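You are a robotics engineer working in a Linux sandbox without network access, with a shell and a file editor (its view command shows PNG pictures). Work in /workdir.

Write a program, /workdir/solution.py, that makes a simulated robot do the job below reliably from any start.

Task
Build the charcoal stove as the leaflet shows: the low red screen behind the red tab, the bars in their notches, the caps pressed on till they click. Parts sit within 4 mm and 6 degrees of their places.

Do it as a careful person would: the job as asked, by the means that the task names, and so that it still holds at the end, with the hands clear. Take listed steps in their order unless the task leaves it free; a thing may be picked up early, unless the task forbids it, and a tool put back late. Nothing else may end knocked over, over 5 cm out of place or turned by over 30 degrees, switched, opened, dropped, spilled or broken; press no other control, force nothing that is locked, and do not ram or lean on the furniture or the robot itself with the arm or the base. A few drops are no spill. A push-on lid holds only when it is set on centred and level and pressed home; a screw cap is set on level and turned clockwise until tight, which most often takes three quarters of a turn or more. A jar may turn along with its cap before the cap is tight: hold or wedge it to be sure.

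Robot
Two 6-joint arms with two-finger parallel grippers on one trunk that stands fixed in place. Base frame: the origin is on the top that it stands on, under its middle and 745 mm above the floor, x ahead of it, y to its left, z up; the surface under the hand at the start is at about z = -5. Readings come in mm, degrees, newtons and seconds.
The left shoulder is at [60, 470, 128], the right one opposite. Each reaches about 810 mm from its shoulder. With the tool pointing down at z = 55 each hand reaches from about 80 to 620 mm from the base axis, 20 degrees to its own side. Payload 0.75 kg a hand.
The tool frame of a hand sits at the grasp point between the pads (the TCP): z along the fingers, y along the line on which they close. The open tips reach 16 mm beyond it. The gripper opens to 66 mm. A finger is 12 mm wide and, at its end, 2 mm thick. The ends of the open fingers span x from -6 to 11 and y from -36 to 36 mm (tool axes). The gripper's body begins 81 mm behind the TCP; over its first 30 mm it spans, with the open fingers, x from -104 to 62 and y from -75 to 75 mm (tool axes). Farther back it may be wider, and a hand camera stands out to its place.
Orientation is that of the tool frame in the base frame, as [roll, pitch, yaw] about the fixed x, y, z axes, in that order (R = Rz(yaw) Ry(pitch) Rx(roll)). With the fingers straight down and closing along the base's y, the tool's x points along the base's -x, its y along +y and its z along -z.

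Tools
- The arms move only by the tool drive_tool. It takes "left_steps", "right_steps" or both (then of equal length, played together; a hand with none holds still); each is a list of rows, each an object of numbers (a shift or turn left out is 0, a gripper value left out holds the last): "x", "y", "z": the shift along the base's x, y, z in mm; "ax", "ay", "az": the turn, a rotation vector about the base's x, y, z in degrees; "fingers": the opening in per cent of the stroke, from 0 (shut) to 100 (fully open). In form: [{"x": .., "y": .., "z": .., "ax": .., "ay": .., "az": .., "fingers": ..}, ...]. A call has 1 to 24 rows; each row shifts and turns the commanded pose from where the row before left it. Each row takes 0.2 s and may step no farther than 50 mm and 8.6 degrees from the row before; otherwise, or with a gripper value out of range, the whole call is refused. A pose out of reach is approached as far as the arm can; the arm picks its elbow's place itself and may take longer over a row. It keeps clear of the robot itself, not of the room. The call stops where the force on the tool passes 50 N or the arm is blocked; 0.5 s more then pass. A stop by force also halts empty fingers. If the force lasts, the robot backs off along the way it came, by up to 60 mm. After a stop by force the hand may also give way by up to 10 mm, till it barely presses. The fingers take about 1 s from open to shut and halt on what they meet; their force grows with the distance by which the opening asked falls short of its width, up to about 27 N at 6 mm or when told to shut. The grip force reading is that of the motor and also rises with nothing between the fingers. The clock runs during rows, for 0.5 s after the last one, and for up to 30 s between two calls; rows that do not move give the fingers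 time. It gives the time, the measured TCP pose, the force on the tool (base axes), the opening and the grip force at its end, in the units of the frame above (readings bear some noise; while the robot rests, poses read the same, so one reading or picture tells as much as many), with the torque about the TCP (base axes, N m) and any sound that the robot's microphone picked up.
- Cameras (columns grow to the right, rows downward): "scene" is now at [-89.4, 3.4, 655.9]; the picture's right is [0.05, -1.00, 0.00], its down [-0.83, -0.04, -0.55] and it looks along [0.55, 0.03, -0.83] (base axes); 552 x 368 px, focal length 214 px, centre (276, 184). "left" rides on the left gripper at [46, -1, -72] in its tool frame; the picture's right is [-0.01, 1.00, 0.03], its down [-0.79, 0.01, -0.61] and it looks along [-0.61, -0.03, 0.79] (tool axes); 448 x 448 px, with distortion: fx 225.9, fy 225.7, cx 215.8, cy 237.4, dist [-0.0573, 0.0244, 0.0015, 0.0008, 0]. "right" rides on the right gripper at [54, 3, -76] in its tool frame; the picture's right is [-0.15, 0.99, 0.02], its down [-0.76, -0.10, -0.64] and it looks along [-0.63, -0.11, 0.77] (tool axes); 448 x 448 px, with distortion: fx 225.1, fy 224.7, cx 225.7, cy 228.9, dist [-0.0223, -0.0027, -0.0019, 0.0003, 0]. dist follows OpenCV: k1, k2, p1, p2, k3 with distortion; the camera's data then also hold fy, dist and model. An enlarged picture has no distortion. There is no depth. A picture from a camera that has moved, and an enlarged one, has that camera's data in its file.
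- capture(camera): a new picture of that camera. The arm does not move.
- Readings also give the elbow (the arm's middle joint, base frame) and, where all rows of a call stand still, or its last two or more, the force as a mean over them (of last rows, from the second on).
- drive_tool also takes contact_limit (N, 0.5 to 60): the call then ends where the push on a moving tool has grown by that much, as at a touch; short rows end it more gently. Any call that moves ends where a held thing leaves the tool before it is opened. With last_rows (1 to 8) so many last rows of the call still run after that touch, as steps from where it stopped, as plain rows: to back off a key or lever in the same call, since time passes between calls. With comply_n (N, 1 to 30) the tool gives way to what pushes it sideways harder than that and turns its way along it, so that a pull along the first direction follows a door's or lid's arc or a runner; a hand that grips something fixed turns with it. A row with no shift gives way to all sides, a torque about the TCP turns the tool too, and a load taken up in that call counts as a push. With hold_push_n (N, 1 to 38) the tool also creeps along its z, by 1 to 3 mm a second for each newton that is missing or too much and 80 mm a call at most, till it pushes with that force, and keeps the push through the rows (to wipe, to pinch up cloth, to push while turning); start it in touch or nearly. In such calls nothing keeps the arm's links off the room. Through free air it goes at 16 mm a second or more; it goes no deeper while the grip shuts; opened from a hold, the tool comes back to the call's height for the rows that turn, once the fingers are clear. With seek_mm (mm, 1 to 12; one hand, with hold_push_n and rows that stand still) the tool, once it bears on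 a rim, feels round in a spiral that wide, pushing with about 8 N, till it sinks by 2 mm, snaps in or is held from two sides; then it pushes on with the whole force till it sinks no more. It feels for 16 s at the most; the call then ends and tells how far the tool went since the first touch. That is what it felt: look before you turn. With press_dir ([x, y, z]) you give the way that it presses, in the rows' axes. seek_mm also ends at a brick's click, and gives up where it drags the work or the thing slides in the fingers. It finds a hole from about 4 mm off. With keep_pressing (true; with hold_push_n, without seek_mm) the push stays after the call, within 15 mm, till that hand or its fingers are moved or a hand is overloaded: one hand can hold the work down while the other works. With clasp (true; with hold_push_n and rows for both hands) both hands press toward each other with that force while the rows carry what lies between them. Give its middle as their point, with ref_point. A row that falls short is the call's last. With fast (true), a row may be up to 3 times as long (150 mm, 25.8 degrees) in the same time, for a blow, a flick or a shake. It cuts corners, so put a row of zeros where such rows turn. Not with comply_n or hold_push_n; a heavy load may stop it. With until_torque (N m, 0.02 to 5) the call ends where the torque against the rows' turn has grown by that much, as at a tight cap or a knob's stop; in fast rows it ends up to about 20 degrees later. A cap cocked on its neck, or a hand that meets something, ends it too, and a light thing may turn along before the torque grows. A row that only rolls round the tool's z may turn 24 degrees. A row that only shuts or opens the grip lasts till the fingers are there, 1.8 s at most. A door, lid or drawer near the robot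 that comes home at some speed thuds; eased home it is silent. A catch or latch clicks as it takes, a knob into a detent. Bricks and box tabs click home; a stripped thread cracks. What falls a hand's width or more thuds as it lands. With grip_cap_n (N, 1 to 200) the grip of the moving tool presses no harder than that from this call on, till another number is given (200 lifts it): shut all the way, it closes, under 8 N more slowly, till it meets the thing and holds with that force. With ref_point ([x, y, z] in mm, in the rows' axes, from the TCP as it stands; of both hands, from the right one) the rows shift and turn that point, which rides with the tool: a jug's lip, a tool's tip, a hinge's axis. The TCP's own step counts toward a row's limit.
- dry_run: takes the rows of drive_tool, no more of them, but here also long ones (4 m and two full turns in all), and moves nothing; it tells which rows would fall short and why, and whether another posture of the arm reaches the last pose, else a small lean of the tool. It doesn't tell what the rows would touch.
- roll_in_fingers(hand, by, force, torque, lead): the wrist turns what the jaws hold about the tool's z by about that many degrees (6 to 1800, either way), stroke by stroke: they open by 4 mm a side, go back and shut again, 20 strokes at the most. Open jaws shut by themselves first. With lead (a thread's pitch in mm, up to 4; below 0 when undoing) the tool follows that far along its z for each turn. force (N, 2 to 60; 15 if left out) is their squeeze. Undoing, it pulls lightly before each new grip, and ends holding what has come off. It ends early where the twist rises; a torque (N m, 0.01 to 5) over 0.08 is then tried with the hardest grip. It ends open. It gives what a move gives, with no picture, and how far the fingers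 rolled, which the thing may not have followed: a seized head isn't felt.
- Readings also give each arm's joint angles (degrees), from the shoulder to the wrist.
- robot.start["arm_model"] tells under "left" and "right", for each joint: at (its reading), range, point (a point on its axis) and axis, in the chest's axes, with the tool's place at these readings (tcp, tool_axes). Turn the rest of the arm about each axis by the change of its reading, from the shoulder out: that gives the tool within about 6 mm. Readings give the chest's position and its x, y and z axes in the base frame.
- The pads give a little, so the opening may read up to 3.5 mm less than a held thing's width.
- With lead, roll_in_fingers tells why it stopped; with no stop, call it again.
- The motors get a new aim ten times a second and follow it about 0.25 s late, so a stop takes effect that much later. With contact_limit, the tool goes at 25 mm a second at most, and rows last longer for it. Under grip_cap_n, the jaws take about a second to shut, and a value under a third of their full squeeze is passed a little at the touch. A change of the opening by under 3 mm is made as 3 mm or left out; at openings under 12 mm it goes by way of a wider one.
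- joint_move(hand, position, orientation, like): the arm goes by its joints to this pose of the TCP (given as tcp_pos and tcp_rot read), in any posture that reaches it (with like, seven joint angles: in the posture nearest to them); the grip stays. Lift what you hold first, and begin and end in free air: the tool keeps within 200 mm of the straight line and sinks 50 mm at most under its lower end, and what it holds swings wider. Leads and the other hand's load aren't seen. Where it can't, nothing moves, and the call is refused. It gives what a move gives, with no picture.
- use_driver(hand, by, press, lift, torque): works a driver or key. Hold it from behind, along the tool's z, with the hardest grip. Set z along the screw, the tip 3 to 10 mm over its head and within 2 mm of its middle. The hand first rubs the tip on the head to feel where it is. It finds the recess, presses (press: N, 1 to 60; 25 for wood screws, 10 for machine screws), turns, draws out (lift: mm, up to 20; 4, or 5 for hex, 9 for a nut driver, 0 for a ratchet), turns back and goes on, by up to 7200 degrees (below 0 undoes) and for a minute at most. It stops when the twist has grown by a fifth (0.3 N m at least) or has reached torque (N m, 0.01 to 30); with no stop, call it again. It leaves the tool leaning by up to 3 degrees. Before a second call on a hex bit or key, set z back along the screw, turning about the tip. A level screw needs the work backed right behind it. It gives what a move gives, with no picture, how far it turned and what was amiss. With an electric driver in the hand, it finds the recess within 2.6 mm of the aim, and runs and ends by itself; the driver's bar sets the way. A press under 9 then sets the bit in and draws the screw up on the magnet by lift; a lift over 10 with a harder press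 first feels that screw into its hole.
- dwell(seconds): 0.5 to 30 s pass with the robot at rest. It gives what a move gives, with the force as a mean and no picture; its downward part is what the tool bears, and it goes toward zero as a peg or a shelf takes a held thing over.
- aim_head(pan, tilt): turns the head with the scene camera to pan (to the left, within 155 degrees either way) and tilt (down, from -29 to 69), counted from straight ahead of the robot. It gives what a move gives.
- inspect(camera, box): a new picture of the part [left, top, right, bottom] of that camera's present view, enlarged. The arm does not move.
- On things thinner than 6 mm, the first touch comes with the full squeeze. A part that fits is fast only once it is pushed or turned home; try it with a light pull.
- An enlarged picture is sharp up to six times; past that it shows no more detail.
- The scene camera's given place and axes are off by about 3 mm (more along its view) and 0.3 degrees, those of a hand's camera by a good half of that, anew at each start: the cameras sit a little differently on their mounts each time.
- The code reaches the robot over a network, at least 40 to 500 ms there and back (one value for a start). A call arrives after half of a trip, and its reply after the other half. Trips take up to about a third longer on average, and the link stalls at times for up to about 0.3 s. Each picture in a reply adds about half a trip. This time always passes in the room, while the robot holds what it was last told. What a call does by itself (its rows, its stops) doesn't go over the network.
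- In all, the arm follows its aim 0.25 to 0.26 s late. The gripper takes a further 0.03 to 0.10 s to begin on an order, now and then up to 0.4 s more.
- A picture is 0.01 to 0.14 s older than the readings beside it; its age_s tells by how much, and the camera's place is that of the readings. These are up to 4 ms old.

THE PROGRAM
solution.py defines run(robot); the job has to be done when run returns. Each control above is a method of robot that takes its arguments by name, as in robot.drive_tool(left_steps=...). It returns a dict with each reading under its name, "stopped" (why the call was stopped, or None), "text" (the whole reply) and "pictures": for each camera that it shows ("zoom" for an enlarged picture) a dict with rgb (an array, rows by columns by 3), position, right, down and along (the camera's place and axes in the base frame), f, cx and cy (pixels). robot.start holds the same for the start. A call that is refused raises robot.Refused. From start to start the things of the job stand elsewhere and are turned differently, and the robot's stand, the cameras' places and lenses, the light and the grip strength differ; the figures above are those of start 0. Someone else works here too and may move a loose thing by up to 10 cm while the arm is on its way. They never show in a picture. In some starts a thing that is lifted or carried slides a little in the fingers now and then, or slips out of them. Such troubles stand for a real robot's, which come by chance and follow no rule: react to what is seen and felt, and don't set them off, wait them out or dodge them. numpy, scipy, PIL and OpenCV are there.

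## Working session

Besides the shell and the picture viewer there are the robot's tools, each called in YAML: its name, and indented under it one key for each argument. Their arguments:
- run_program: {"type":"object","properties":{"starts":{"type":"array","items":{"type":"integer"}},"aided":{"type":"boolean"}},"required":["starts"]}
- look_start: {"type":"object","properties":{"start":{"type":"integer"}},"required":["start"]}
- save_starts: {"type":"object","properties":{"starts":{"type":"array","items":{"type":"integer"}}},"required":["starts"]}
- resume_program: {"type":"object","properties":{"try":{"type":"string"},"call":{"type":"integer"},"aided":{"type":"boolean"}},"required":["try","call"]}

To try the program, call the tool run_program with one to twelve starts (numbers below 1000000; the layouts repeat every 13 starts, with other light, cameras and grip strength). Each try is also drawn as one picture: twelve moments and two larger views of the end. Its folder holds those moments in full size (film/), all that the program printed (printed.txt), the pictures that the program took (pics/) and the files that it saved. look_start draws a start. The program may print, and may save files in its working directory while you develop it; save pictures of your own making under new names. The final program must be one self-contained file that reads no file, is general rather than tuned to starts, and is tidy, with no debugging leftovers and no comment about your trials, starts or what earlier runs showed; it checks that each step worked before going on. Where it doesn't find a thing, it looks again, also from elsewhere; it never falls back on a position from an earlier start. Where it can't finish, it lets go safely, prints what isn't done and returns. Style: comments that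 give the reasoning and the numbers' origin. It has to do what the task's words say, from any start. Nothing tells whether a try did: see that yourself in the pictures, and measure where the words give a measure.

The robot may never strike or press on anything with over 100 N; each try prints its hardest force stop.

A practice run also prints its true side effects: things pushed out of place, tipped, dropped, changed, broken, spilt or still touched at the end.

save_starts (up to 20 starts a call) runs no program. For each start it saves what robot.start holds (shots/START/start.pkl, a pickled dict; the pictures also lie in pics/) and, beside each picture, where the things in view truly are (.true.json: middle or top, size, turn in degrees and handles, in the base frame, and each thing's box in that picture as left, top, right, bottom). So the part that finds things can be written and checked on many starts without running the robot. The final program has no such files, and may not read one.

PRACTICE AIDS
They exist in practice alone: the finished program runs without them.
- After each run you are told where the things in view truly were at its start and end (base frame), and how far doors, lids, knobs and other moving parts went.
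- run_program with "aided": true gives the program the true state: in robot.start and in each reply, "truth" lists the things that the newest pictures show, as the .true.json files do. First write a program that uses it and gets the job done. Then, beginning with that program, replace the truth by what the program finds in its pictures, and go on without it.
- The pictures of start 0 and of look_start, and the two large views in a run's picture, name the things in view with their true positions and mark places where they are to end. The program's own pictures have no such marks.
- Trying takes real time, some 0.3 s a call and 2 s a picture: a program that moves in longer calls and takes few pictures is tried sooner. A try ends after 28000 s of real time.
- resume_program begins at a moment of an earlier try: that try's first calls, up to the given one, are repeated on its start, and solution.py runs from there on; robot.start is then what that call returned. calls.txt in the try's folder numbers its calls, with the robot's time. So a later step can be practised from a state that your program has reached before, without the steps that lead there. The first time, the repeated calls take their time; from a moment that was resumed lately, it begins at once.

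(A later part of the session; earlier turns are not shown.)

View /workdir/runs/023_start2/film.png

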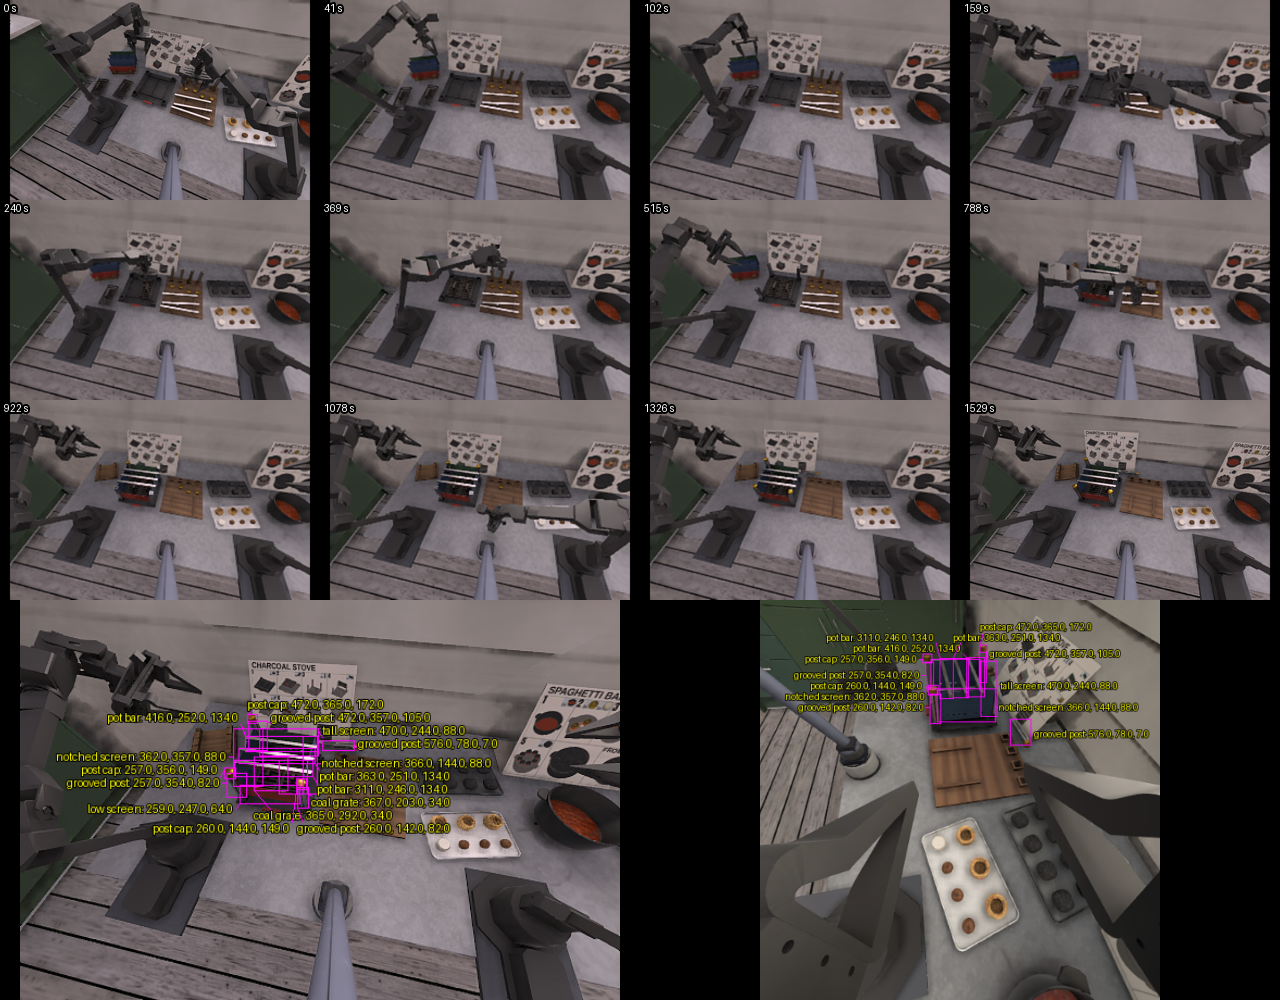

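```bash
cd /workdir && grep -E "^\[788\]" runs/023_start2/log.txt | cut -c1-150; grep -E "^\[(870|924)\] stock (bar|grate)" runs/023_start0/log.txt | cut -c1-150; echo; sed -n '/^\[671\] plan/,/^\[686\] PRINT/p;/^\[709\] plan/,/^\[720\] PRINT/p' runs/023_start0/log.txt | cut -c1-150;  grep -E "^\[(92|120|174)\] stock grate" runs/023_start5/log.txt | cut -c1-150
```

```text
[788] time 1219.6 1288.61 104.5
[788] stock post [465.6 145.4 12.5] 851 0.73 0.0 est-true [-6.2 2.4 -1.8] yaw -0.2 tilt 0.2/0
[788] stock post [253.9 141.1 13.] 1104 0.92 0.0 est-true [-5.9 1. -1.4] yaw 0.8 tilt 0.1/0
[788] stock post [249.9 352.7 13.] 912 0.95 0.0 est-true [-7.2 0.5 -1.4] yaw 0.3 tilt 0.2/0
[788] stock post [461.2 357.2 12.7] 317 0.79 0.0 est-true [-7.6 2.2 -1.6] yaw 0.1 tilt 0.2/0
[788] stock cap [254.4 141.4 139.8] 448 0.82 0.88 est-true [-5.6 1.3 -1.3] yaw 13.7 tilt 0.9/0
[788] stock cap [466. 145.4 139.9] 413 0.86 0.0 est-true [206. 5.4 -1.2] yaw 3.0 tilt 0.2/0
[788] stock cap [461.9 356.9 139.9] 224 0.82 0.0 est-true [-7.1 1.9 -1.1] yaw -44.6 tilt 0.1/0
[788] stock cap [249.6 352.8 140.] 479 0.81 0.93 est-true [-7.3 0.9 -1.1] yaw -41.5 tilt 0.8/0
[788] stock bar [305.6 248.9 126.9] 1895 0.64 0.97 est-true [-6. 1.9 -0.8] yaw 0.4 tilt 6.1/0
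[788] stock bar [357.5 248.7 127.4] 1870 0.49 0.92 est-true [-6.9 1.7 -0.3] yaw 0.3 tilt 3.8/0
[788] stock bar [410.8 250.1 127.1] 1217 0.73 0.94 est-true [-6.8 2.1 -0.6] yaw -0.0 tilt 4.8/0
[788] stock low screen [252.6 246.3 37.8] 1093 0.96 0.0 est-true [-6.2 0.2 0.2] yaw 0.2 tilt 0.4/0
[788] stock notched screen [356.2 355.5 36.7] 957 0.83 0.89 est-true [-6.6 2.3 -1.1] yaw 0.6 tilt 0.3/0
[788] stock notched screen [360.7 143.5 37.4] 1095 0.88 0.0 est-true [-5.3 1.6 -0.4] yaw 0.0 tilt 0.0/0
[788] stock tall screen [458.9 253.4 36.8] 675 0.67 0.89 est-true [-9.3 4.3 -1.1] yaw 0.3 tilt 3.2/0
[788] stock grate [358.3 293.7 13.3] 3085 0.84 0.0 est-true [-6.7 1.7 -0.6] yaw 0.2 tilt 0.0/0
[788] stock grate [360.1 204.5 13.3] 2684 0.82 0.0 est-true [-6.9 1.5 -0.6] yaw 0.2 tilt 0.1/0
[788] plan back tall screen -> back tall screen left [459. 253. 37.] 122 [0. 0. 73.] 12 0.28
[870] stock bar [345.7 85.5 126.] 1696 0.85 0.92 est-true [-6.3 0.5 0.1] yaw -0.0 tilt 9.5/0
[870] stock bar [396.1 83.1 126.4] 1603 0.89 0.0 est-true [-8.2 1.1 0.6] yaw 0.0 tilt 3.1/0
[870] stock bar [292.4 87.5 126.3] 1728 0.92 0.99 est-true [-7.1 0.5 0.6] yaw 0.0 tilt 4.4/0
[870] stock grate [342.5 40.6 14.] 2786 0.83 0.0 est-true [-7.5 0.6 -0.2] yaw 0.2 tilt 0.1/0
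[870] stock grate [345.4 127.3 14.] 2571 0.84 0.0 est-true [-7.6 0.3 -0.2] yaw 0.4 tilt 0.0/0
[924] stock bar [345.1 82.4 126.5] 1688 0.88 0.0 est-true [-8.2 0.4 0.7] yaw 0.0 tilt 2.4/0
[924] stock bar [396.2 83.1 126.3] 1635 0.91 0.0 est-true [-8.1 1.1 0.6] yaw 0.0 tilt 3.3/0
[924] stock bar [292.7 87.4 126.3] 1598 1.0 0.0 est-true [-7.9 0.4 0.5] yaw 0.1 tilt 4.8/0
[924] stock grate [342.5 40.6 14.] 2797 0.81 0.0 est-true [-7.5 0.6 -0.2] yaw 0.2 tilt 0.1/0
[924] stock grate [345.4 127.2 14.] 2545 0.82 0.0 est-true [-7.6 0.3 -0.2] yaw 0.4 tilt 0.1/0

[671] plan front left cap -> front left cap left [151. -2. -4.] 0 [0 0 8] -12 0.4
[671] ROUTE 25 3 39
[673] mv r n=39 [126.9 -349.8 333.3] err [-1.1 0.5 0.3] [0.5 -0.7 -0.1] F [5. -3. 4.] w 43.0
[674] ROUTE 25 3 45
[676] mv l n=45 [-113.2 -368.5 -327.3] err [-2. -2.1 1.3] [-0.7 0. 0.1] F [-0. -2. 5.] w 66.1
[677] fit#164 cap left q=1.00 zz=0.5
[677] seen [-0. -0.5 -0.2 0.1 0. 0.4] est-true [-7.8 0. 0.6] yaw 43.3 tilt 0.1/0
[679] mv l n=3 [3.9 3.1 -14.5] err [-0.7 -0.6 0.1] [-0.4 0.1 0.] F [-0. -3. 4.] w 43.0
[680] mv l n=3 [3.9 3.3 -19.7] err [-0.8 0.7 -2.6] [0.2 -0. 0.3] F [-1. 8. 1.] w 43.0
[681] mv l n=5 [0.8 -0.7 2.6] err [-0.5 -1.1 0.4] [0. 0.2 -0.] F [-0. -3. 2.] w 43.0
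[682] grip 26.1 27.12 27.6 [0. -0.9 -0.2 -0. -0.1 -0.]
[683] mv lT n=2 [-0. -0. 16.] err [0.6 -0.5 -3.5] [0.2 -0.1 0.1] F [-1. -1. -7.] w 27.0
[684] STOP 1100.0 stopped in row 1 (left hand): the held thing left the tool; the commanded pose is now the measured one
[686] mv l n=3 [-5.5 -4.7 33.1] err [0.8 -5.7 9.3] [-1.5 -0.6 -0.2] F [1. -1. -6.] w 43.0
[686] PRINT Setback: stopped in row 1 (left hand): the held thing left the tool; the commanded pose is now the measured one
[709] plan front left cap -> front left cap left [153. -3. -4.] 0 [0 0 8] 0 0.72
[709] ROUTE 15 3 65
[712] mv l n=65 [-106.5 -359. -336.9] err [5.7 -1.2 7.5] [2. -0.6 0.1] F [1. -2. 4.] w 66.1
[713] fit#165 cap left q=1.00 zz=0.5
[713] seen [0.3 0.3 -0.3 0.1 0.9 0.3] est-true [-6.9 0.1 0.8] yaw 40.8 tilt 0.2/0
[715] mv l n=3 [-4. 1.2 -21.8] err [1.8 -1.6 9.4] [1.6 -0.6 -0.2] F [-0. -2. 4.] w 43.0
[716] mv l n=5 [-1.8 1.6 -29.4] err [1.1 -0.6 7.5] [1.7 -0.2 -0.2] F [1. -4. 4.] w 43.0
[717] mv l n=4 [-1.1 0.6 -7.5] err [1.1 -1.1 9.2] [1.5 -0.2 -0.2] F [1. -2. 3.] w 43.0
[718] mv l n=4 [-1.1 1.1 -9.2] err [1.7 -1.7 10.8] [1.2 0.1 -0.1] F [0. -2. 4.] w 43.0
[720] mv l n=3 [-0.1 -0.7 34.5] err [2.3 -1.5 6.1] [1.3 -0.1 0.1] F [-0. -1. -6.] w 43.0
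[720] PRINT Setback: the fingers do not get round the cap
[92] stock grate [183.4 328. -2.7] 5789 0.89 0.0 est-true [4.4 -3. -1.7] yaw 0.1 tilt 0.0/0
[92] stock grate [71. 187.9 -2.6] 3943 0.91 0.0 est-true [4. -2.1 -1.7] yaw 0.1 tilt 0.0/0
[120] stock grate [70.9 187.8 -2.6] 3942 0.11 0.0 est-true [52.9 -28.2 -1.6] yaw 0.1 tilt 0.0/0
[120] stock grate [183.3 328. -2.6] 5752 0.89 0.0 est-true [4.3 -3. -1.7] yaw 0.1 tilt 0.0/0
[174] stock grate [183.3 328.1 -2.4] 5755 0.01 0.0 est-true [165.3 112.1 -1.5] yaw 6.1 tilt 0.0/0
[174] stock grate [377.7 50.8 15.5] 5115 0.9 0.0 est-true [2.7 -3.3 -1.5] yaw -0.3 tilt 0.1/0
```

```bash
cd /workdir && sed -n '/^\[744\] plan/,/^\[813\] plan/p' runs/023_start0/log.txt | cut -c1-170 | sed 's/est-true.*//' | grep -v "fit#"; grep -h "placed" runs/023_start[02]/log.txt | cut -c1-90 | sed 's/yaw.*//' | paste - - | head -24
```

```text
[744] plan front left cap -> front left cap left [153. -3. -5.] 0 [0 0 8] -12 0.92
[744] ROUTE 25 3 45
[746] mv l n=45 [-113.9 -364.6 -333.] err [5.1 2.5 7.] [-0.6 -0.4 -0.5] F [1. -2. 4.] w 66.1
[747] seen [0. 0.1 0.2 0. 0.7 0.4] 
[749] mv l n=3 [-2.3 -1.1 -20.5] err [0.9 1.2 4.9] [-0.7 -0.1 -0.4] F [0. -2. 4.] w 43.0
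[750] mv l n=4 [2.3 1.6 -24.5] err [0.3 1.2 4.7] [-0.7 0.1 -0.2] F [0. -2. 5.] w 43.0
[751] mv l n=4 [-0.3 -1.2 -4.7] err [-0.3 0.6 4.] [-0.3 0.1 -0.1] F [-0. -2. 3.] w 43.0
[752] mv l n=4 [0.3 -0.6 -4.] err [-0.7 0.8 3.5] [-0. 0.1 -0.] F [-1. -2. 4.] w 43.0
[753] grip 26.1 27.12 27.2 [-1.4 0.4 -2.5 0.1 -0.2 0.2]
[754] mv lT n=2 [0. 0. 16.] err [0.9 -0.4 -2.3] [0.2 -0.1 -0.] F [0. -0. -7.] w 26.1
[755] mv l n=20 [89.4 197.7 158.3] err [-0.7 -3. 4.4] [0.7 2. -0.1] F [1. -1. 4.] w 26.1
[758] inhand [-0.2 0.1 0.1 0.1 -0.2 -0.1] [0.1 0.2 0.2 0.3 0.4 1.] misfit [-1.7 -2.2 33.3 -1.8 -2.3 32.] 
[759] mv l n=3 [0.9 2.6 -16.3] err [-0.2 -1.8 4.3] [0.3 2.1 -0.] F [5. -5. 2.] w 26.1
[760] mv l n=4 [0.2 1.8 -4.3] err [-0.4 -1.5 2.9] [0.5 1.8 -0.2] F [1. -2. 4.] w 26.1
[761] mv l n=4 [0.4 1.5 -2.9] err [-1.4 -2.6 3.4] [0.3 1.4 -0.1] F [2. -3. 5.] w 26.1
[762] mv l n=4 [1.4 2.6 -3.4] err [-1.4 -1.6 3.] [0.5 1.2 -0.1] F [1. -3. 4.] w 26.1
[763] mv lT n=7 [1.4 1.6 -20.] err [-1.5 -4.3 9.7] [-0.5 0.9 -0.3] F [0. -2. 16.] w 26.1
[766] inhand [-0.1 -0. 0.3 0. 0.2 0.] [0.1 0.2 0.2 0.3 0.3 1.] misfit [-1.8 -4.5 9. -1.9 -4.6 9.1] 
[767] mv l n=6 [1.5 4.3 19.3] err [-0.5 -2.2 2.7] [0.4 1. -0.1] F [1. -1. -6.] w 26.1
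[768] mv l n=3 [0.5 2.2 -14.7] err [-1.4 -1.3 3.8] [0.2 1. -0.2] F [6. -7. 3.] w 26.1
[769] mv l n=4 [1.4 1.3 -3.9] err [-0.9 -1.3 4.2] [0.2 0.8 -0.] F [1. -0. 4.] w 26.1
[770] mv l n=4 [0.9 1.3 -4.2] err [-1.5 -1.5 4.4] [0.2 0.7 0.2] F [0. -1. 4.] w 26.1
[771] mv l n=4 [1.5 1.5 -4.4] err [-1.6 -0.8 4.7] [0.2 0.7 -0.1] F [0. -1. 3.] w 26.1
[772] mv lT n=8 [1.6 0.8 -21.6] err [-1.2 -2.7 10.] [-0.6 0.1 -0.4] F [1. -2. 16.] w 26.1
[775] inhand [-0. -0. 0.1 0. -0. 0.] [0.1 0.2 0.2 0.3 0.3 0.9] misfit [-1.2 -3. 9.1 -1.4 -3.1 9.4] 
[776] mv l n=6 [1.3 2.8 19.1] err [-1.3 -1.2 3.1] [0.1 0.4 0.1] F [0. 0. -7.] w 26.1
[777] mv l n=3 [0.3 1.9 -15.1] err [-2. -0.6 4.2] [0.1 0.5 -0.] F [0. -1. 4.] w 26.1
[778] mv l n=4 [2. 0.6 -4.2] err [-0.6 -0.3 3.2] [0.4 0.1 0.1] F [1. -1. 4.] w 26.1
[779] mv l n=4 [0.6 0.3 -3.2] err [-0.9 0.5 1.7] [0.3 0.5 0.] F [2. -2. 4.] w 26.1
[780] mv l n=4 [0.9 -0.5 -1.7] err [-0.5 0.2 2.8] [0.3 0.1 0.1] F [0. -1. 4.] w 26.1
[781] mv lT n=7 [0.5 -0.2 -19.8] err [0.1 -2.3 9.5] [-0.8 -0.4 -0.2] F [-0. -2. 18.] w 26.1
[784] inhand [-0. -0. 0. 0. 0.1 -0.1] [0.1 0.2 0.2 0.3 0.3 0.9] misfit [-0.5 -1.8 8.6 -0.6 -1.9 9.3] 
[785] mv l n=6 [0.7 1.5 19.5] err [0.4 -0.5 0.7] [0.1 0.4 0.1] F [-3. 4. -4.] w 26.1
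[786] mv l n=2 [-1.3 -0.2 -12.7] err [-0.6 0.6 2.5] [-0. 0.2 0.2] F [1. -0. 4.] w 26.1
[787] mv l n=4 [0.6 -0.6 -2.5] err [-0.7 0.1 -1.1] [0.4 0.2 -0.3] F [-1. 3. -1.] w 26.1
[788] mv lT n=6 [0.7 -0.1 -15.9] err [0.1 -2.4 10.1] [-1. -0.5 -0.3] F [-0. -2. 19.] w 26.1
[791] inhand [0.1 0. -0.1 -0.1 0. -0.1] [0.1 0.2 0.2 0.3 0.3 0.9] misfit [-0.5 -3.6 8.8 -0.7 -3.7 9.5] 
[792] mv l n=6 [0.7 3.3 19.3] err [0.2 -1.3 0.5] [0.1 -0.1 -0.2] F [-4. 5. -6.] w 26.1
[793] mv l n=2 [0.2 0.1 -12.5] err [-0.6 0.4 1.8] [0. 0.1 0.1] F [-0. -0. 5.] w 26.1
[794] mv l n=4 [0.6 -0.4 -1.9] err [-0.3 0.2 1.] [0.1 0.2 -0.1] F [0. -1. 4.] w 26.1
[795] mv lT n=6 [0.3 -0.2 -17.9] err [-0.5 -0.1 1.5] [-0.1 0.1 -0.2] F [2. -2. 7.] w 26.1
[798] inhand [-0. -0. -0. 0.1 -0. -0.] [0.1 0.1 0.2 0.3 0.3 0.9] misfit [0.1 -0.7 0.6 -0.1 -0.8 0.7] 
[799] mv lT n=1 [-0. 0.7 -1.6] err [0.4 -0.5 1.7] [-0.1 -0.1 -0.2] F [4. -7. 5.] w 26.1
[800] mv lP8 n=1 [0.1 -0.1 -1.5] err [-0.1 0.1 1.5] [-0.2 -0.2 -0.2] F [4. -6. 7.] w 26.1
[801] mv lP13 n=1 [0.2 -0.4 -1.4] err [-0.2 0.4 1.4] [-0.2 -0.1 -0.2] F [2. -4. 9.] w 26.1
[802] mv lP18 n=1 [0.4 -0.6 -1.3] err [-0.4 0.6 1.3] [-0.2 -0.1 -0.3] F [4. -5. 16.] w 26.1
[803] mv lP23 n=1 [0.6 -0.9 -1.3] err [-0.6 0.9 1.3] [-0.1 -0.2 -0.2] F [3. -5. 19.] w 26.1
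[804] mv lP28 n=1 [0.9 -1.3 -1.2] err [-0.9 1.3 1.2] [0. -0. -0.2] F [2. -2. 19.] w 26.1
[805] mv lP33 n=1 [1.1 -1.8 -1.1] err [-1.1 1.8 1.1] [0.2 -0.1 -0.4] F [-1. -1. 21.] w 26.1
[806] mv lP38 n=1 [1.4 -1.6 -1.] err [-1.4 1.6 1.] [0.2 -0.1 -0.4] F [3. -5. 27.] w 26.1
[807] TEXT ['heard: snap']
[807] mv lP43 n=1 [1.8 -1.8 -0.1] err [-1.8 1.8 0.1] [0.4 0.1 -0.2] F [2. -3. 29.] w 26.3
[808] mv lP0 n=1 [1.3 -1.9 -0.5] err [-1.3 1.9 0.5] [0.3 0.1 -0.2] F [1. -0. 0.] w 26.3
[810] mv l n=3 [-5.3 4.6 33.3] err [1.4 -2.2 -0.8] [0.1 -0.1 -0.1] F [1. -0. -6.] w 43.2
[813] placed 0.98 [-0.1 0.2 -0.3 -0.4 0. -0.2] True 
[813] plan front right cap -> front right cap right [251. -289. 5.] 4 [0 0 8] 0 0.06
[114] placed 0.91 [0.1 -0.8 -0.1 0. -0.7 -0.3] False est-true [-7. 0.4 -0.3] 	[138] placed 0.92 [0.2 -0.6 -0.3 0.5 -1.2 -0.3] False est-true [-7.1 0.5 -0.4] 
[163] placed 0.91 [0.8 0.7 -1.2 0.8 0.8 -1.1] False est-true [-7.1 -0.3 -0.9] 	[189] placed 0.95 [0. 0.1 -0.7 0. 0.1 -0.7] False est-true [-7.6 0.6 -0.8] 
[219] placed 0.97 [0.7 -0.4 -0.8 0.6 -0.6 -0.8] False est-true [-6.6 1. -0.9] 	[241] placed 0.93 [0.4 -1.7 -0.9 0.2 -1.5 -0.9] False est-true [-6.7 0.5 -0.8] 
[267] placed 0.96 [-0.2 0.1 -0.8 -0.2 0.2 -0.8] False est-true [-7.9 0.3 -1.1] 	[292] placed 0.98 [0.1 -0.2 -0.7 0.2 -0.2 -0.7] False est-true [-7.2 0.8 -1.] 
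[329] placed 0.94 [-0.8 0. 0.1 0. -0. 0.2] False est-true [-6.8 1.5 -0.5] 	[369] placed 0.91 [-0.5 -1.9 0.7 -0.4 -0.9 1.] False est-true [-6.7 0.3 0.2] 
[407] placed 0.88 [0.2 -1. 0.8 0.2 -1.1 0.8] False est-true [-7.6 0.8 -0.1] 	[443] placed 0.96 [0.6 -0.3 0.4 1.2 -0.3 0.4] False est-true [-7.1 1.7 0.3] 
[472] placed 0.93 [1.6 -0.7 -0.3 3. -0.6 -0.] False est-true [-7.8 0.3 0.5] 	[501] placed 0.97 [-0.3 -0. -1. 0.5 -0. -1.9] False est-true [-7.2 1.1 0.2] 
[528] placed 0.95 [-0. 0.6 -2. 0. 0.6 -2.] False est-true [-7.3 0.3 -0.4] 	[553] placed 0.97 [-0.4 1. -1.9 -0.1 1. -1.3] False est-true [-7.6 0.4 -0.] 
[576] placed 0.99 [0.2 0.4 -0.1 0.1 0.5 0.] False est-true [-6.9 0.4 0.1] 	[617] placed 0.94 [-0.2 -0.4 -0.1 -0.1 -0.2 0.1] True est-true [-8. 1.3 -0.3] 
[648] placed 0.89 [0.4 -0.5 -0.3 0.4 -0.4 -0.] True est-true [-7. 0.9 -0.2] 	[671] placed 0.99 [1.3 -1.5 0.3 1.4 -1.6 0.3] False est-true [-7.7 0.5 0.8] 
[813] placed 0.98 [-0.1 0.2 -0.3 -0.4 0. -0.2] True est-true [-8.5 0.3 -0.2] 	[847] placed 0.98 [-0.3 -0.4 -0.6 -0.1 -0.6 -0.4] True est-true [-15. -208.7 -0.4] 
[901] placed 0.95 [1.9 -2.3 -1.8 1. -2.3 -1.] False est-true [-8.1 0.4 0.7] 	[116] placed 0.9 [1.2 -0.4 -0.4 1.3 -0.4 0.] False est-true [-6.5 1.3 -0.1] 
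[141] placed 0.91 [1.3 0.6 -0.3 1.3 0.5 0.1] False est-true [-6.2 1.8 -0.] 	[166] placed 0.92 [0.8 1.4 -2.4 0.8 1.4 -2.4] False est-true [-4.1 0.4 -2.] 
[194] placed 0.96 [-0.2 0.1 -0.5 -0.1 0.2 -0.5] False est-true [-7.2 2.5 -1.1] 	[221] placed 0.93 [-0.2 -0.2 -0.5 -0.2 -0.2 -0.5] False est-true [-6. 2.3 -1.2] 
[250] placed 0.9 [2.3 -0.6 -1.2 2.3 -0.6 -1.1] False est-true [-4.7 1.1 -0.9] 	[279] placed 0.97 [-0.3 0.2 -0.8 -0.3 0.2 -0.8] False est-true [-6.8 1.6 -1.1] 
[309] placed 0.92 [-0.4 0.1 -0.7 -0.6 -0.1 -0.7] False est-true [-5.6 1.5 -1.1] 	[347] placed 0.88 [1.2 1.7 0.8 1.2 1.7 1.2] False est-true [-7. 2.9 0.] 
[386] placed 0.82 [0.5 -0.2 0.7 0.4 0.8 0.6] False est-true [-6.3 1.9 -0.1] 	[424] placed 0.82 [1. -0.5 0.8 0.9 0.9 0.9] False est-true [-7.2 1.5 -0.] 
[461] placed 0.94 [0.4 -0.3 0.7 0.2 -0.3 1.] False est-true [-7. 1.4 0.3] 	[484] placed 0.96 [0.5 -0. -1.3 1.4 0. -1.9] False est-true [-6.4 1.9 -0.7] 
[510] placed 0.92 [0.7 -0.3 -1.2 1.3 -0.2 -2.4] False est-true [-6.2 1.6 -0.9] 	[536] placed 0.94 [0.9 1.3 -1.8 0.6 1.3 -2.1] False est-true [-6. 1.1 -1.] 
[581] placed 0.97 [0.4 0.1 -0. 0.4 0.2 0.1] True est-true [-7.1 1.8 -1.2] 	[606] placed 0.98 [1.3 1.8 -0.2 1.3 1.8 -0.1] False est-true [-257.7 88.8 -11.1] 
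[657] placed 0.94 [0.1 -0.2 0.1 0.2 -0.1 -0.] True est-true [-3. -209.7 -1.2] 	[684] placed 0.99 [-0.3 0.1 -0.4 -0.3 0.1 -0.3] False est-true [-5.3 0.1 -1.3] 
[720] placed 0.96 [-0.8 -0.2 -0. -0.5 -0.3 -0.] True est-true [-7.2 1. -0.8] 	[765] placed 0.98 [-0.4 -0.6 0.1 -0.6 -0.4 0.2] True est-true [-5.7 0.7 -0.7] 
[839] placed 0.9 [1.5 -1.2 1. 2.5 -1.2 0.9] False est-true [-6.6 6. -0.5] 	[863] placed 0.93 [0.4 -0.1 -1.4 -0.3 -0.1 -2.2] False est-true [-5.9 1.8 -0.9] 
```

```bash
cd /workdir && wc -l src/* exp/dbg.py && cat mk.sh
```

```text
   125 src/a_geom.py
   173 src/b_shapes.py
    79 src/c_belief.py
   280 src/d_arm.py
   280 src/e_vision.py
   199 src/f_find.py
   229 src/g_motion.py
   217 src/h_shop.py
   271 src/i_build.py
    88 exp/dbg.py
  1941 total
#!/bin/bash
cd /workdir; cat src/[a-i]*.py exp/dbg.py "$@" > solution.py
```

```bash
cd /workdir && cat src/a_geom.py src/b_shapes.py src/c_belief.py
```

```text
import collections
import contextlib
import functools
import itertools
import re

import cv2
import numpy as np
from scipy import ndimage
from scipy.spatial.transform import Rotation

# ----------------------------------------------------------------------------
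# Poses: 4 x 4 matrices, lengths in mm, angles in degrees
# ----------------------------------------------------------------------------
X, Y, Z = np.eye(3)
DEG = np.pi / 180


def unit(v):
    v = np.asarray(v, float)
    return v / np.maximum(np.linalg.norm(v, axis=-1, keepdims=True), 1e-9)


def norm(v):
    return float(np.linalg.norm(v))


def turn(rotvec):
    return cv2.Rodrigues(np.asarray(rotvec, float) * DEG)[0]


def rotvec(R):
    return Rotation.from_matrix(R[:3, :3]).as_rotvec() / DEG


def pose(p=(0, 0, 0), R=np.eye(3)):
    T = np.eye(4)
    T[:3, :3], T[:3, 3] = R, p
    return T


def flat_pose(x, y, z, yaw=0.0):
    return pose((x, y, z), turn(Z * yaw))


def inv(T):
    return pose(-T[:3, :3].T @ T[:3, 3], T[:3, :3].T)


def apply(T, points):
    return np.asarray(points, float) @ T[:3, :3].T + T[:3, 3]


def shifted(T, d):
    return pose(T[:3, 3] + d, T[:3, :3])


def nudged(T, d):
    """T moved by d = (shift, turn), both in T's own axes."""
    return T @ pose(d[:3], turn(d[3:6]))


def offset(A, B):
    """The d for which nudged(A, d) is B."""
    D = inv(A) @ B
    return np.r_[D[:3, 3], rotvec(D)]


def between(A, B, t):
    """The pose at share t of the straight way from A to B."""
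    return nudged(A, offset(A, B) * t)


def yaw_of(T):
    return np.arctan2(T[1, 0], T[0, 0]) / DEG


def angle(a, b):
    return float(np.arccos(np.clip(unit(a) @ unit(b), -1, 1)) / DEG)


def wrap(a, period=360.0):
    return (a + period / 2) % period - period / 2


def twists(T):
    """Rows: what each component of d in nudged(T, d) does, as (v, w) with dp = v + w x p."""
    axes = T[:3, :3].T
    return np.block([[axes, 0 * axes], [np.cross(T[:3, 3], axes) * DEG, axes * DEG]])


def box(xs, ys, zs):
    return np.sort(np.array([xs, ys, zs], float).T, axis=0)


def corners(b):
    return np.array(list(itertools.product(*b.T)))


def skin(solid, spacing):
    """Points over the surface of a solid with eight corners."""
    c = solid.reshape(2, 2, 2, 3)
    counts = [int(np.linalg.norm(np.diff(c, axis=i), axis=-1).max() / spacing) + 2 for i in range(3)]
    grid = np.array(list(itertools.product(*[np.linspace(0, 1, n) for n in counts])))
    grid = grid[((grid == 0) | (grid == 1)).any(1)]
    w = np.stack([1 - grid, grid], -1)
    return np.einsum("ni,nj,nk,ijkd->nd", w[:, 0], w[:, 1], w[:, 2], c)


def box_distance(boxes, points):
    """Distance of each point from the nearest box, below zero inside one."""
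    d = np.maximum(boxes[:, 0] - points[:, None], points[:, None] - boxes[:, 1])
    return (np.linalg.norm(np.maximum(d, 0), axis=2) + np.minimum(d.max(2), 0)).min(1)


def blocked(boxes, points, eye, grow):
    """Which points are hidden from the eye by the boxes, these grown by so much."""
    ray = eye - points
    ray = np.where(abs(ray) < 1e-6, 1e-6, ray)[:, None]
    a = (boxes[:, 0] - grow - points[:, None]) / ray
    b = (boxes[:, 1] + grow - points[:, None]) / ray
    enter, leave = np.minimum(a, b).max(2), np.maximum(a, b).min(2)
    return ((leave > enter) & (leave > 0) & (enter < 1)).any(1)


# ----------------------------------------------------------------------------
# The kit. Its measures were taken from enlarged pictures; the kit's size
# varies, so all of them are multiplied by one scale that is found at run time.
# ----------------------------------------------------------------------------
PITCH = 100.0  # from the base's middle to a socket, along either side
PLATE_TOP = 18.0  # the base's plate above the table
SOCKET_TOP, TRAY_TOP, TRAY_MIDDLE = 22.0, 12.0, 41.75
POST_TOP, PIN_TOP = 120.0, 128.0
SCREEN_HALF, TALL, LOW = 95.2, 95.0, 50.0
NOTCHES, NOTCH_DEPTH = (50.0, 0.0, -50.0), 8.0
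BOARD_TOP, RAIL_TOP, RACK_FLOOR = 10.0, 18.0, 12.0  # where the loose parts rest
HOLDERS = (93.0, 31.0, -31.0, -93.0)  # the posts' places across their board
EDGE_STEP = 1.5  # spacing of the points that stand for an edge


def prism(outline, low, high, axes=(0, 1, 2), smooth=False, faint=False):
    """Edge points of an anticlockwise outline drawn out from low to high.

    A row holds the point, the edge's direction, the normals of its two faces,
    and a flag for edges that show only where they bound the silhouette.
    """
    rows = []

    def edge(a, b, n1, n2, flag):
        n = max(1, round(norm(b - a) / EDGE_STEP))
        along = (np.arange(n)[:, None] + 0.5) / n
        rows.append(np.c_[a + along * (b - a), np.tile(np.r_[unit(b - a), n1, n2, flag], (n, 1))])

    u, v, w = np.eye(3)[list(axes)]
    ring = [a * u + b * v for a, b in outline]
    sides = list(zip(ring, ring[1:] + ring[:1]))
    normals = [unit((b - a) @ v * u - (b - a) @ u * v) for a, b in sides]
    for i, (a, b) in enumerate(sides):
        edge(a + low * w, b + low * w, normals[i], -w, faint)
        edge(a + high * w, b + high * w, normals[i], w, faint)
        edge(a + low * w, a + high * w, normals[i], normals[i - 1], smooth or faint)
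    return np.vstack(rows)


def box_edges(b, faint=False):
    (x0, y0, z0), (x1, y1, z1) = b
    return prism([(x0, y0), (x1, y0), (x1, y1), (x0, y1)], z0, z1, faint=faint)


def cylinder(radius, low, high):
    a = np.arange(32) * np.pi / 16
    return prism(radius * np.c_[np.cos(a), np.sin(a)], low, high, smooth=True)


def frame(x, y, inner_x, inner_y, wall, height):
    """Four walls round an opening with these half widths."""
    ox, oy = inner_x + wall, inner_y + wall
    return ([box((x + s * inner_x, x + s * ox), (y - oy, y + oy), (0, height)) for s in (-1, 1)]
            + [box((x - ox, x + ox), (y + s * inner_y, y + s * oy), (0, height)) for s in (-1, 1)])


def spots(xs, ys, zs):
    return np.array(list(itertools.product(xs, ys, zs)), float)


class Shape:
    """A part's model. The origin is the middle of its underside, x runs along it.

    Its paint tells, by colour, some spots that show that colour from above.
    Its heft is its weight as a share of a hand's, as the arms' sag shows it.
    """

    def __init__(self, name, boxes, paint, edges=None, bulk=None, symmetry=2, heft=0.25, topples=()):
        self.name, self.boxes, self.paint, self.symmetry, self.heft = name, np.array(boxes), paint, symmetry, heft
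        self.rests = [turn(rotation) for rotation in (0 * X, *topples)]  # the ways in which it can lie
        e = np.vstack(edges or [box_edges(b) for b in boxes])
        for a, b in ((1, -1), (-1, 1)):  # where two boxes lie flush there is no edge
            e = e[box_distance(self.boxes, e[:, :3] + 0.05 * (a * e[:, 6:9] + b * e[:, 9:12])) > 0]
        # Shuffled, so that any leading share of the points covers the whole shape.
        e = np.random.default_rng(0).permutation(e)
        self.points, self.tangents = e[:, :3], e[:, 3:6]
        self.normals, self.outline_only = (e[:, 6:9], e[:, 9:12]), e[:, 12] > 0
        self.bounds = np.array([self.points.min(0), self.points.max(0)])
        self.bulk = np.array(bulk or [self.bounds])  # what a hand must keep clear of
        self.skin = np.vstack([skin(corners(b), 12) for b in self.bulk])

    def surface(self):
        return np.random.default_rng(0).permutation(np.vstack([skin(corners(b), 2.5) for b in self.boxes]))

    def exposed(self):
        """The edge points that the shape itself seldom hides."""
        votes = np.zeros(len(self.points))
        for eye in 600 * unit(np.random.default_rng(0).normal(size=(40, 3))):
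            i = self.facing(eye)
            votes[i] += np.where(blocked(self.boxes, self.points[i], eye, -0.05), -3, 1)
        return np.flatnonzero(votes > 0)

    def facing(self, eye, among=None):
        """Which edge points face an eye at this place."""
        front1, front2 = ((n[:among] * (eye - self.points[:among])).sum(1) > 0 for n in self.normals)
        return np.flatnonzero(np.where(self.outline_only[:among], front1 ^ front2, front1 | front2))


def base_shape():
    """The base's origin is on top of its plate; the red tab is on its -x side."""
    plate = box((-122, 122), (-122, 122), (-3, 0))
    boxes = [box((-134, -122), (-30, 30), (-3, 2))]
    bulk = [box((-134, 122), (-122, 122), (-PLATE_TOP, 0)), box((-82, 82), (-84, 84), (0, TRAY_TOP))]
    for y in (-1, 1):
        boxes += frame(0, y * TRAY_MIDDLE, 78.75, 38.75, 3, TRAY_TOP)
        for x in (-1, 1):
            walls = frame(x * PITCH, y * PITCH, 10.35, 10.35, 2.95, SOCKET_TOP)
            boxes += walls
            bulk.append(np.array([walls[0][0], walls[1][1]]))
    paint = {"red": spots([-128], [0, -20, 20], [2]), "plain": spots([-100, 0, 100], [-60, 60], [0])}
    return Shape("base", boxes + [plate], paint, [box_edges(b) for b in boxes] + [box_edges(plate, True)], bulk, 1)


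def board_shape():
    """The board on which posts, caps and bars wait; its origin is under the middle of the row of posts."""
    boxes = [box((-265, 31), (-130, 130), (0, BOARD_TOP))]
    boxes += [box((-253, -125), (y - 6, y + 6), (BOARD_TOP, RAIL_TOP)) for y in (-70, 70)]
    holders = [b + BOARD_TOP * Z for y in HOLDERS for b in frame(0, y, 11.3, 11.3, 4.7, 14)]
    bulk = boxes + [box((-16, 16), (y - 16, y + 16), (0, BOARD_TOP + 14)) for y in HOLDERS]
    paint = {"brown": spots([-40, -100, -250], [0, -115, -60, 60, 115], [BOARD_TOP])}
    return Shape("board", boxes + holders, paint, bulk=bulk, symmetry=1)


def grate_shape():
    handle = box((-27, 27), (-6, 6), (18, 38))
    rails = [box((-77.5, 77.5), (s * 31.5, s * 37.5), (12, 18)) for s in (-1, 1)]
    rungs = [box((x - 3, x + 3), (-31.5, 31.5), (12, 18)) for x in np.linspace(-74.5, 74.5, 10)]
    paint = {"dark": spots([0, -72, -41, 41, 72], [0, -32, 32], [18])}
    return Shape("grate", [handle] + rails + rungs, paint, bulk=[handle, box((-77.5, 77.5), (-37.5, 37.5), (0, 18))], heft=0.45)


def post_shape():
    ribs = [box((x * 1.85, x * 10), (y * 1.85, y * 10), (0, POST_TOP)) for x in (-1, 1) for y in (-1, 1)]
    core = [box((-4, 4), (-4, 4), (0, POST_TOP)), box((-2.8, 2.8), (-2.8, 2.8), (POST_TOP, PIN_TOP))]
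    pin = cylinder(4, POST_TOP, PIN_TOP - 1.5)
    pin = pin[pin[:, 12] > 0]  # of the polished pin only the sides show
    bulk = [box((-10, 10), (-10, 10), (0, POST_TOP)), box((-4, 4), (-4, 4), (0, PIN_TOP))]
    return Shape("post", ribs + core, {"any": spots([0], [0], [60, 10, 110])}, [box_edges(b) for b in ribs] + [pin], bulk, 4, topples=[90 * Y])


def screen_shape(name, colour, height, notches=()):
    h, floor = SCREEN_HALF, height - NOTCH_DEPTH
    outline = [(-h, height), (-h, 4), (4 - h, 0), (h - 4, 0), (h, 4), (h, height)]
    for x in notches:
        outline += [(x + 9.3, height), (x + 6.8, height - 2.5), (x + 6.8, floor),
                    (x - 6.8, floor), (x - 6.8, height - 2.5), (x - 9.3, height)]
    ends = [h] + [x + d for x in notches for d in (9.3, -9.3)] + [-h]
    boxes = [box((4 - h, h - 4), (-1, 1), (0, floor)), box((-h, h), (-1, 1), (4, floor))]
    boxes += [box(ends[i:i + 2], (-1, 1), (4, height)) for i in range(0, len(ends), 2)]
    paint = {colour: spots([25, -87, -70, -25, 70, 87], [0], [height - 7, height - 16])}
    return Shape(name, boxes, paint, [prism(outline, -1, 1, axes=(0, 2, 1))], heft=height / 330, topples=[90 * X])


def cap_shape():
    boxes = [box((-a, a), (-b, b), (0, 13)) for a, b in ((12, 4.9), (9.1, 9.1), (4.9, 12))]
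    bulk = [box((-a, a), (-b, b), (0, 15)) for a, b in ((13, 6), (10.5, 10.5), (6, 13))]
    paint = {"gold": spots([0, -6, 6], [0, -6, 6], [14])}
    return Shape("cap", boxes + [box((-5, 5), (-5, 5), (0, 15.5))], paint, [cylinder(13, 0, 13)], bulk, 360, heft=0, topples=[90 * Y, 180 * Y])


BASE, BOARD, GRATE, POST, CAP = base_shape(), board_shape(), grate_shape(), post_shape(), cap_shape()
TALL_SCREEN = screen_shape("tall screen", "green", TALL)
NOTCHED_SCREEN = screen_shape("notched screen", "blue", TALL, NOTCHES)
LOW_SCREEN = screen_shape("low screen", "red", LOW)
SCREENS = (TALL_SCREEN, NOTCHED_SCREEN, LOW_SCREEN)
BAR = Shape("bar", [box((-115, 115), (-6, 6), (0, 12))], {"light": spots([0, -108, -72, -36, 36, 72, 108], [0], [12])})
# The leaflet is about A3, at a scale of its own; its bulk includes the prop behind it.
LEAFLETS = [Shape("leaflet", [s * box((0, 0.5), (-210, 210), (0, 297))], {"light": s * spots([0], [0, -195, 195], [20, 280])},
                  bulk=[s * box((-8, 90), (-218, 218), (0, 305))], symmetry=1) for s in np.arange(0.85, 1.18, 0.04)]


# ----------------------------------------------------------------------------
# What is not known exactly: one Kalman filter holds the cameras' and joints'
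# errors, the kit's scale and the pose of every part
# ----------------------------------------------------------------------------
class Unknown:
    """A vector or a pose under estimation."""

    def __init__(self, value):
        self.value = np.array(value, float)
        self.size = 6 if self.value.ndim == 2 else len(self.value)

    def move(self, d):
        self.value = nudged(self.value, d) if self.value.ndim == 2 else self.value + d


class Thing(Unknown):
    """A part. Its value is its pose in its parent: the base, a hand, or None for the room."""

    def __init__(self, shape, T, parent=None):
        super().__init__(T)
        self.shape, self.parent = shape, parent

    @property
    def pose(self):
        return self.parent.pose @ self.value if self.parent else self.value

    def levers(self):
        """How the pose follows each unknown that it hangs on."""
        return {**(self.parent.levers() if self.parent else {}), self: twists(self.pose)}


class Belief:
    def __init__(self):
        self.index, self.cov = {}, np.zeros((0, 0))

    def reset(self, item, sd, about=None):
        """Forget what was learnt of the item; it is now known to within sd."""
        if item not in self.index:
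            self.index[item] = len(self.cov) + np.arange(item.size)
            self.cov = np.pad(self.cov, (0, item.size))
        self.fade(item, 0.0)
        self.loosen(item, sd, about)
        return item

    def fade(self, item, share):
        i = self.index[item]
        self.cov[i] *= share
        self.cov[:, i] *= share

    def loosen(self, item, sd, about=None):
        """Add doubt. For a pose, about is the frame on it whose shifts and turns sd means."""
        root = np.diag(np.broadcast_to(sd, item.size).astype(float))
        if about is not None:
            root = root @ twists(about) / [1, 1, 1, DEG, DEG, DEG]
        self.cov[np.ix_(self.index[item], self.index[item])] += root.T @ root

    def spread(self, item):
        return np.sqrt(np.diag(self.cov)[self.index[item]])

    def modes(self, items):
        """Columns: changes of the whole state, of unit likelihood, that span the doubt in items."""
        i = np.concatenate([self.index[item] for item in items])
        size, axes = np.linalg.eigh(self.cov[np.ix_(i, i)])
        keep = size > 1e-10
        return self.cov[:, i] @ axes[:, keep] / np.sqrt(size[keep])

    def move(self, d):
        for item, i in self.index.items():
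            item.move(d[i])

    def save(self):
        return self.cov.copy(), dict(self.index), [item.value for item in self.index]

    def restore(self, saved):
        self.cov, self.index = saved[0].copy(), dict(saved[1])
        for item, value in zip(self.index, saved[2]):
            item.value = value
```

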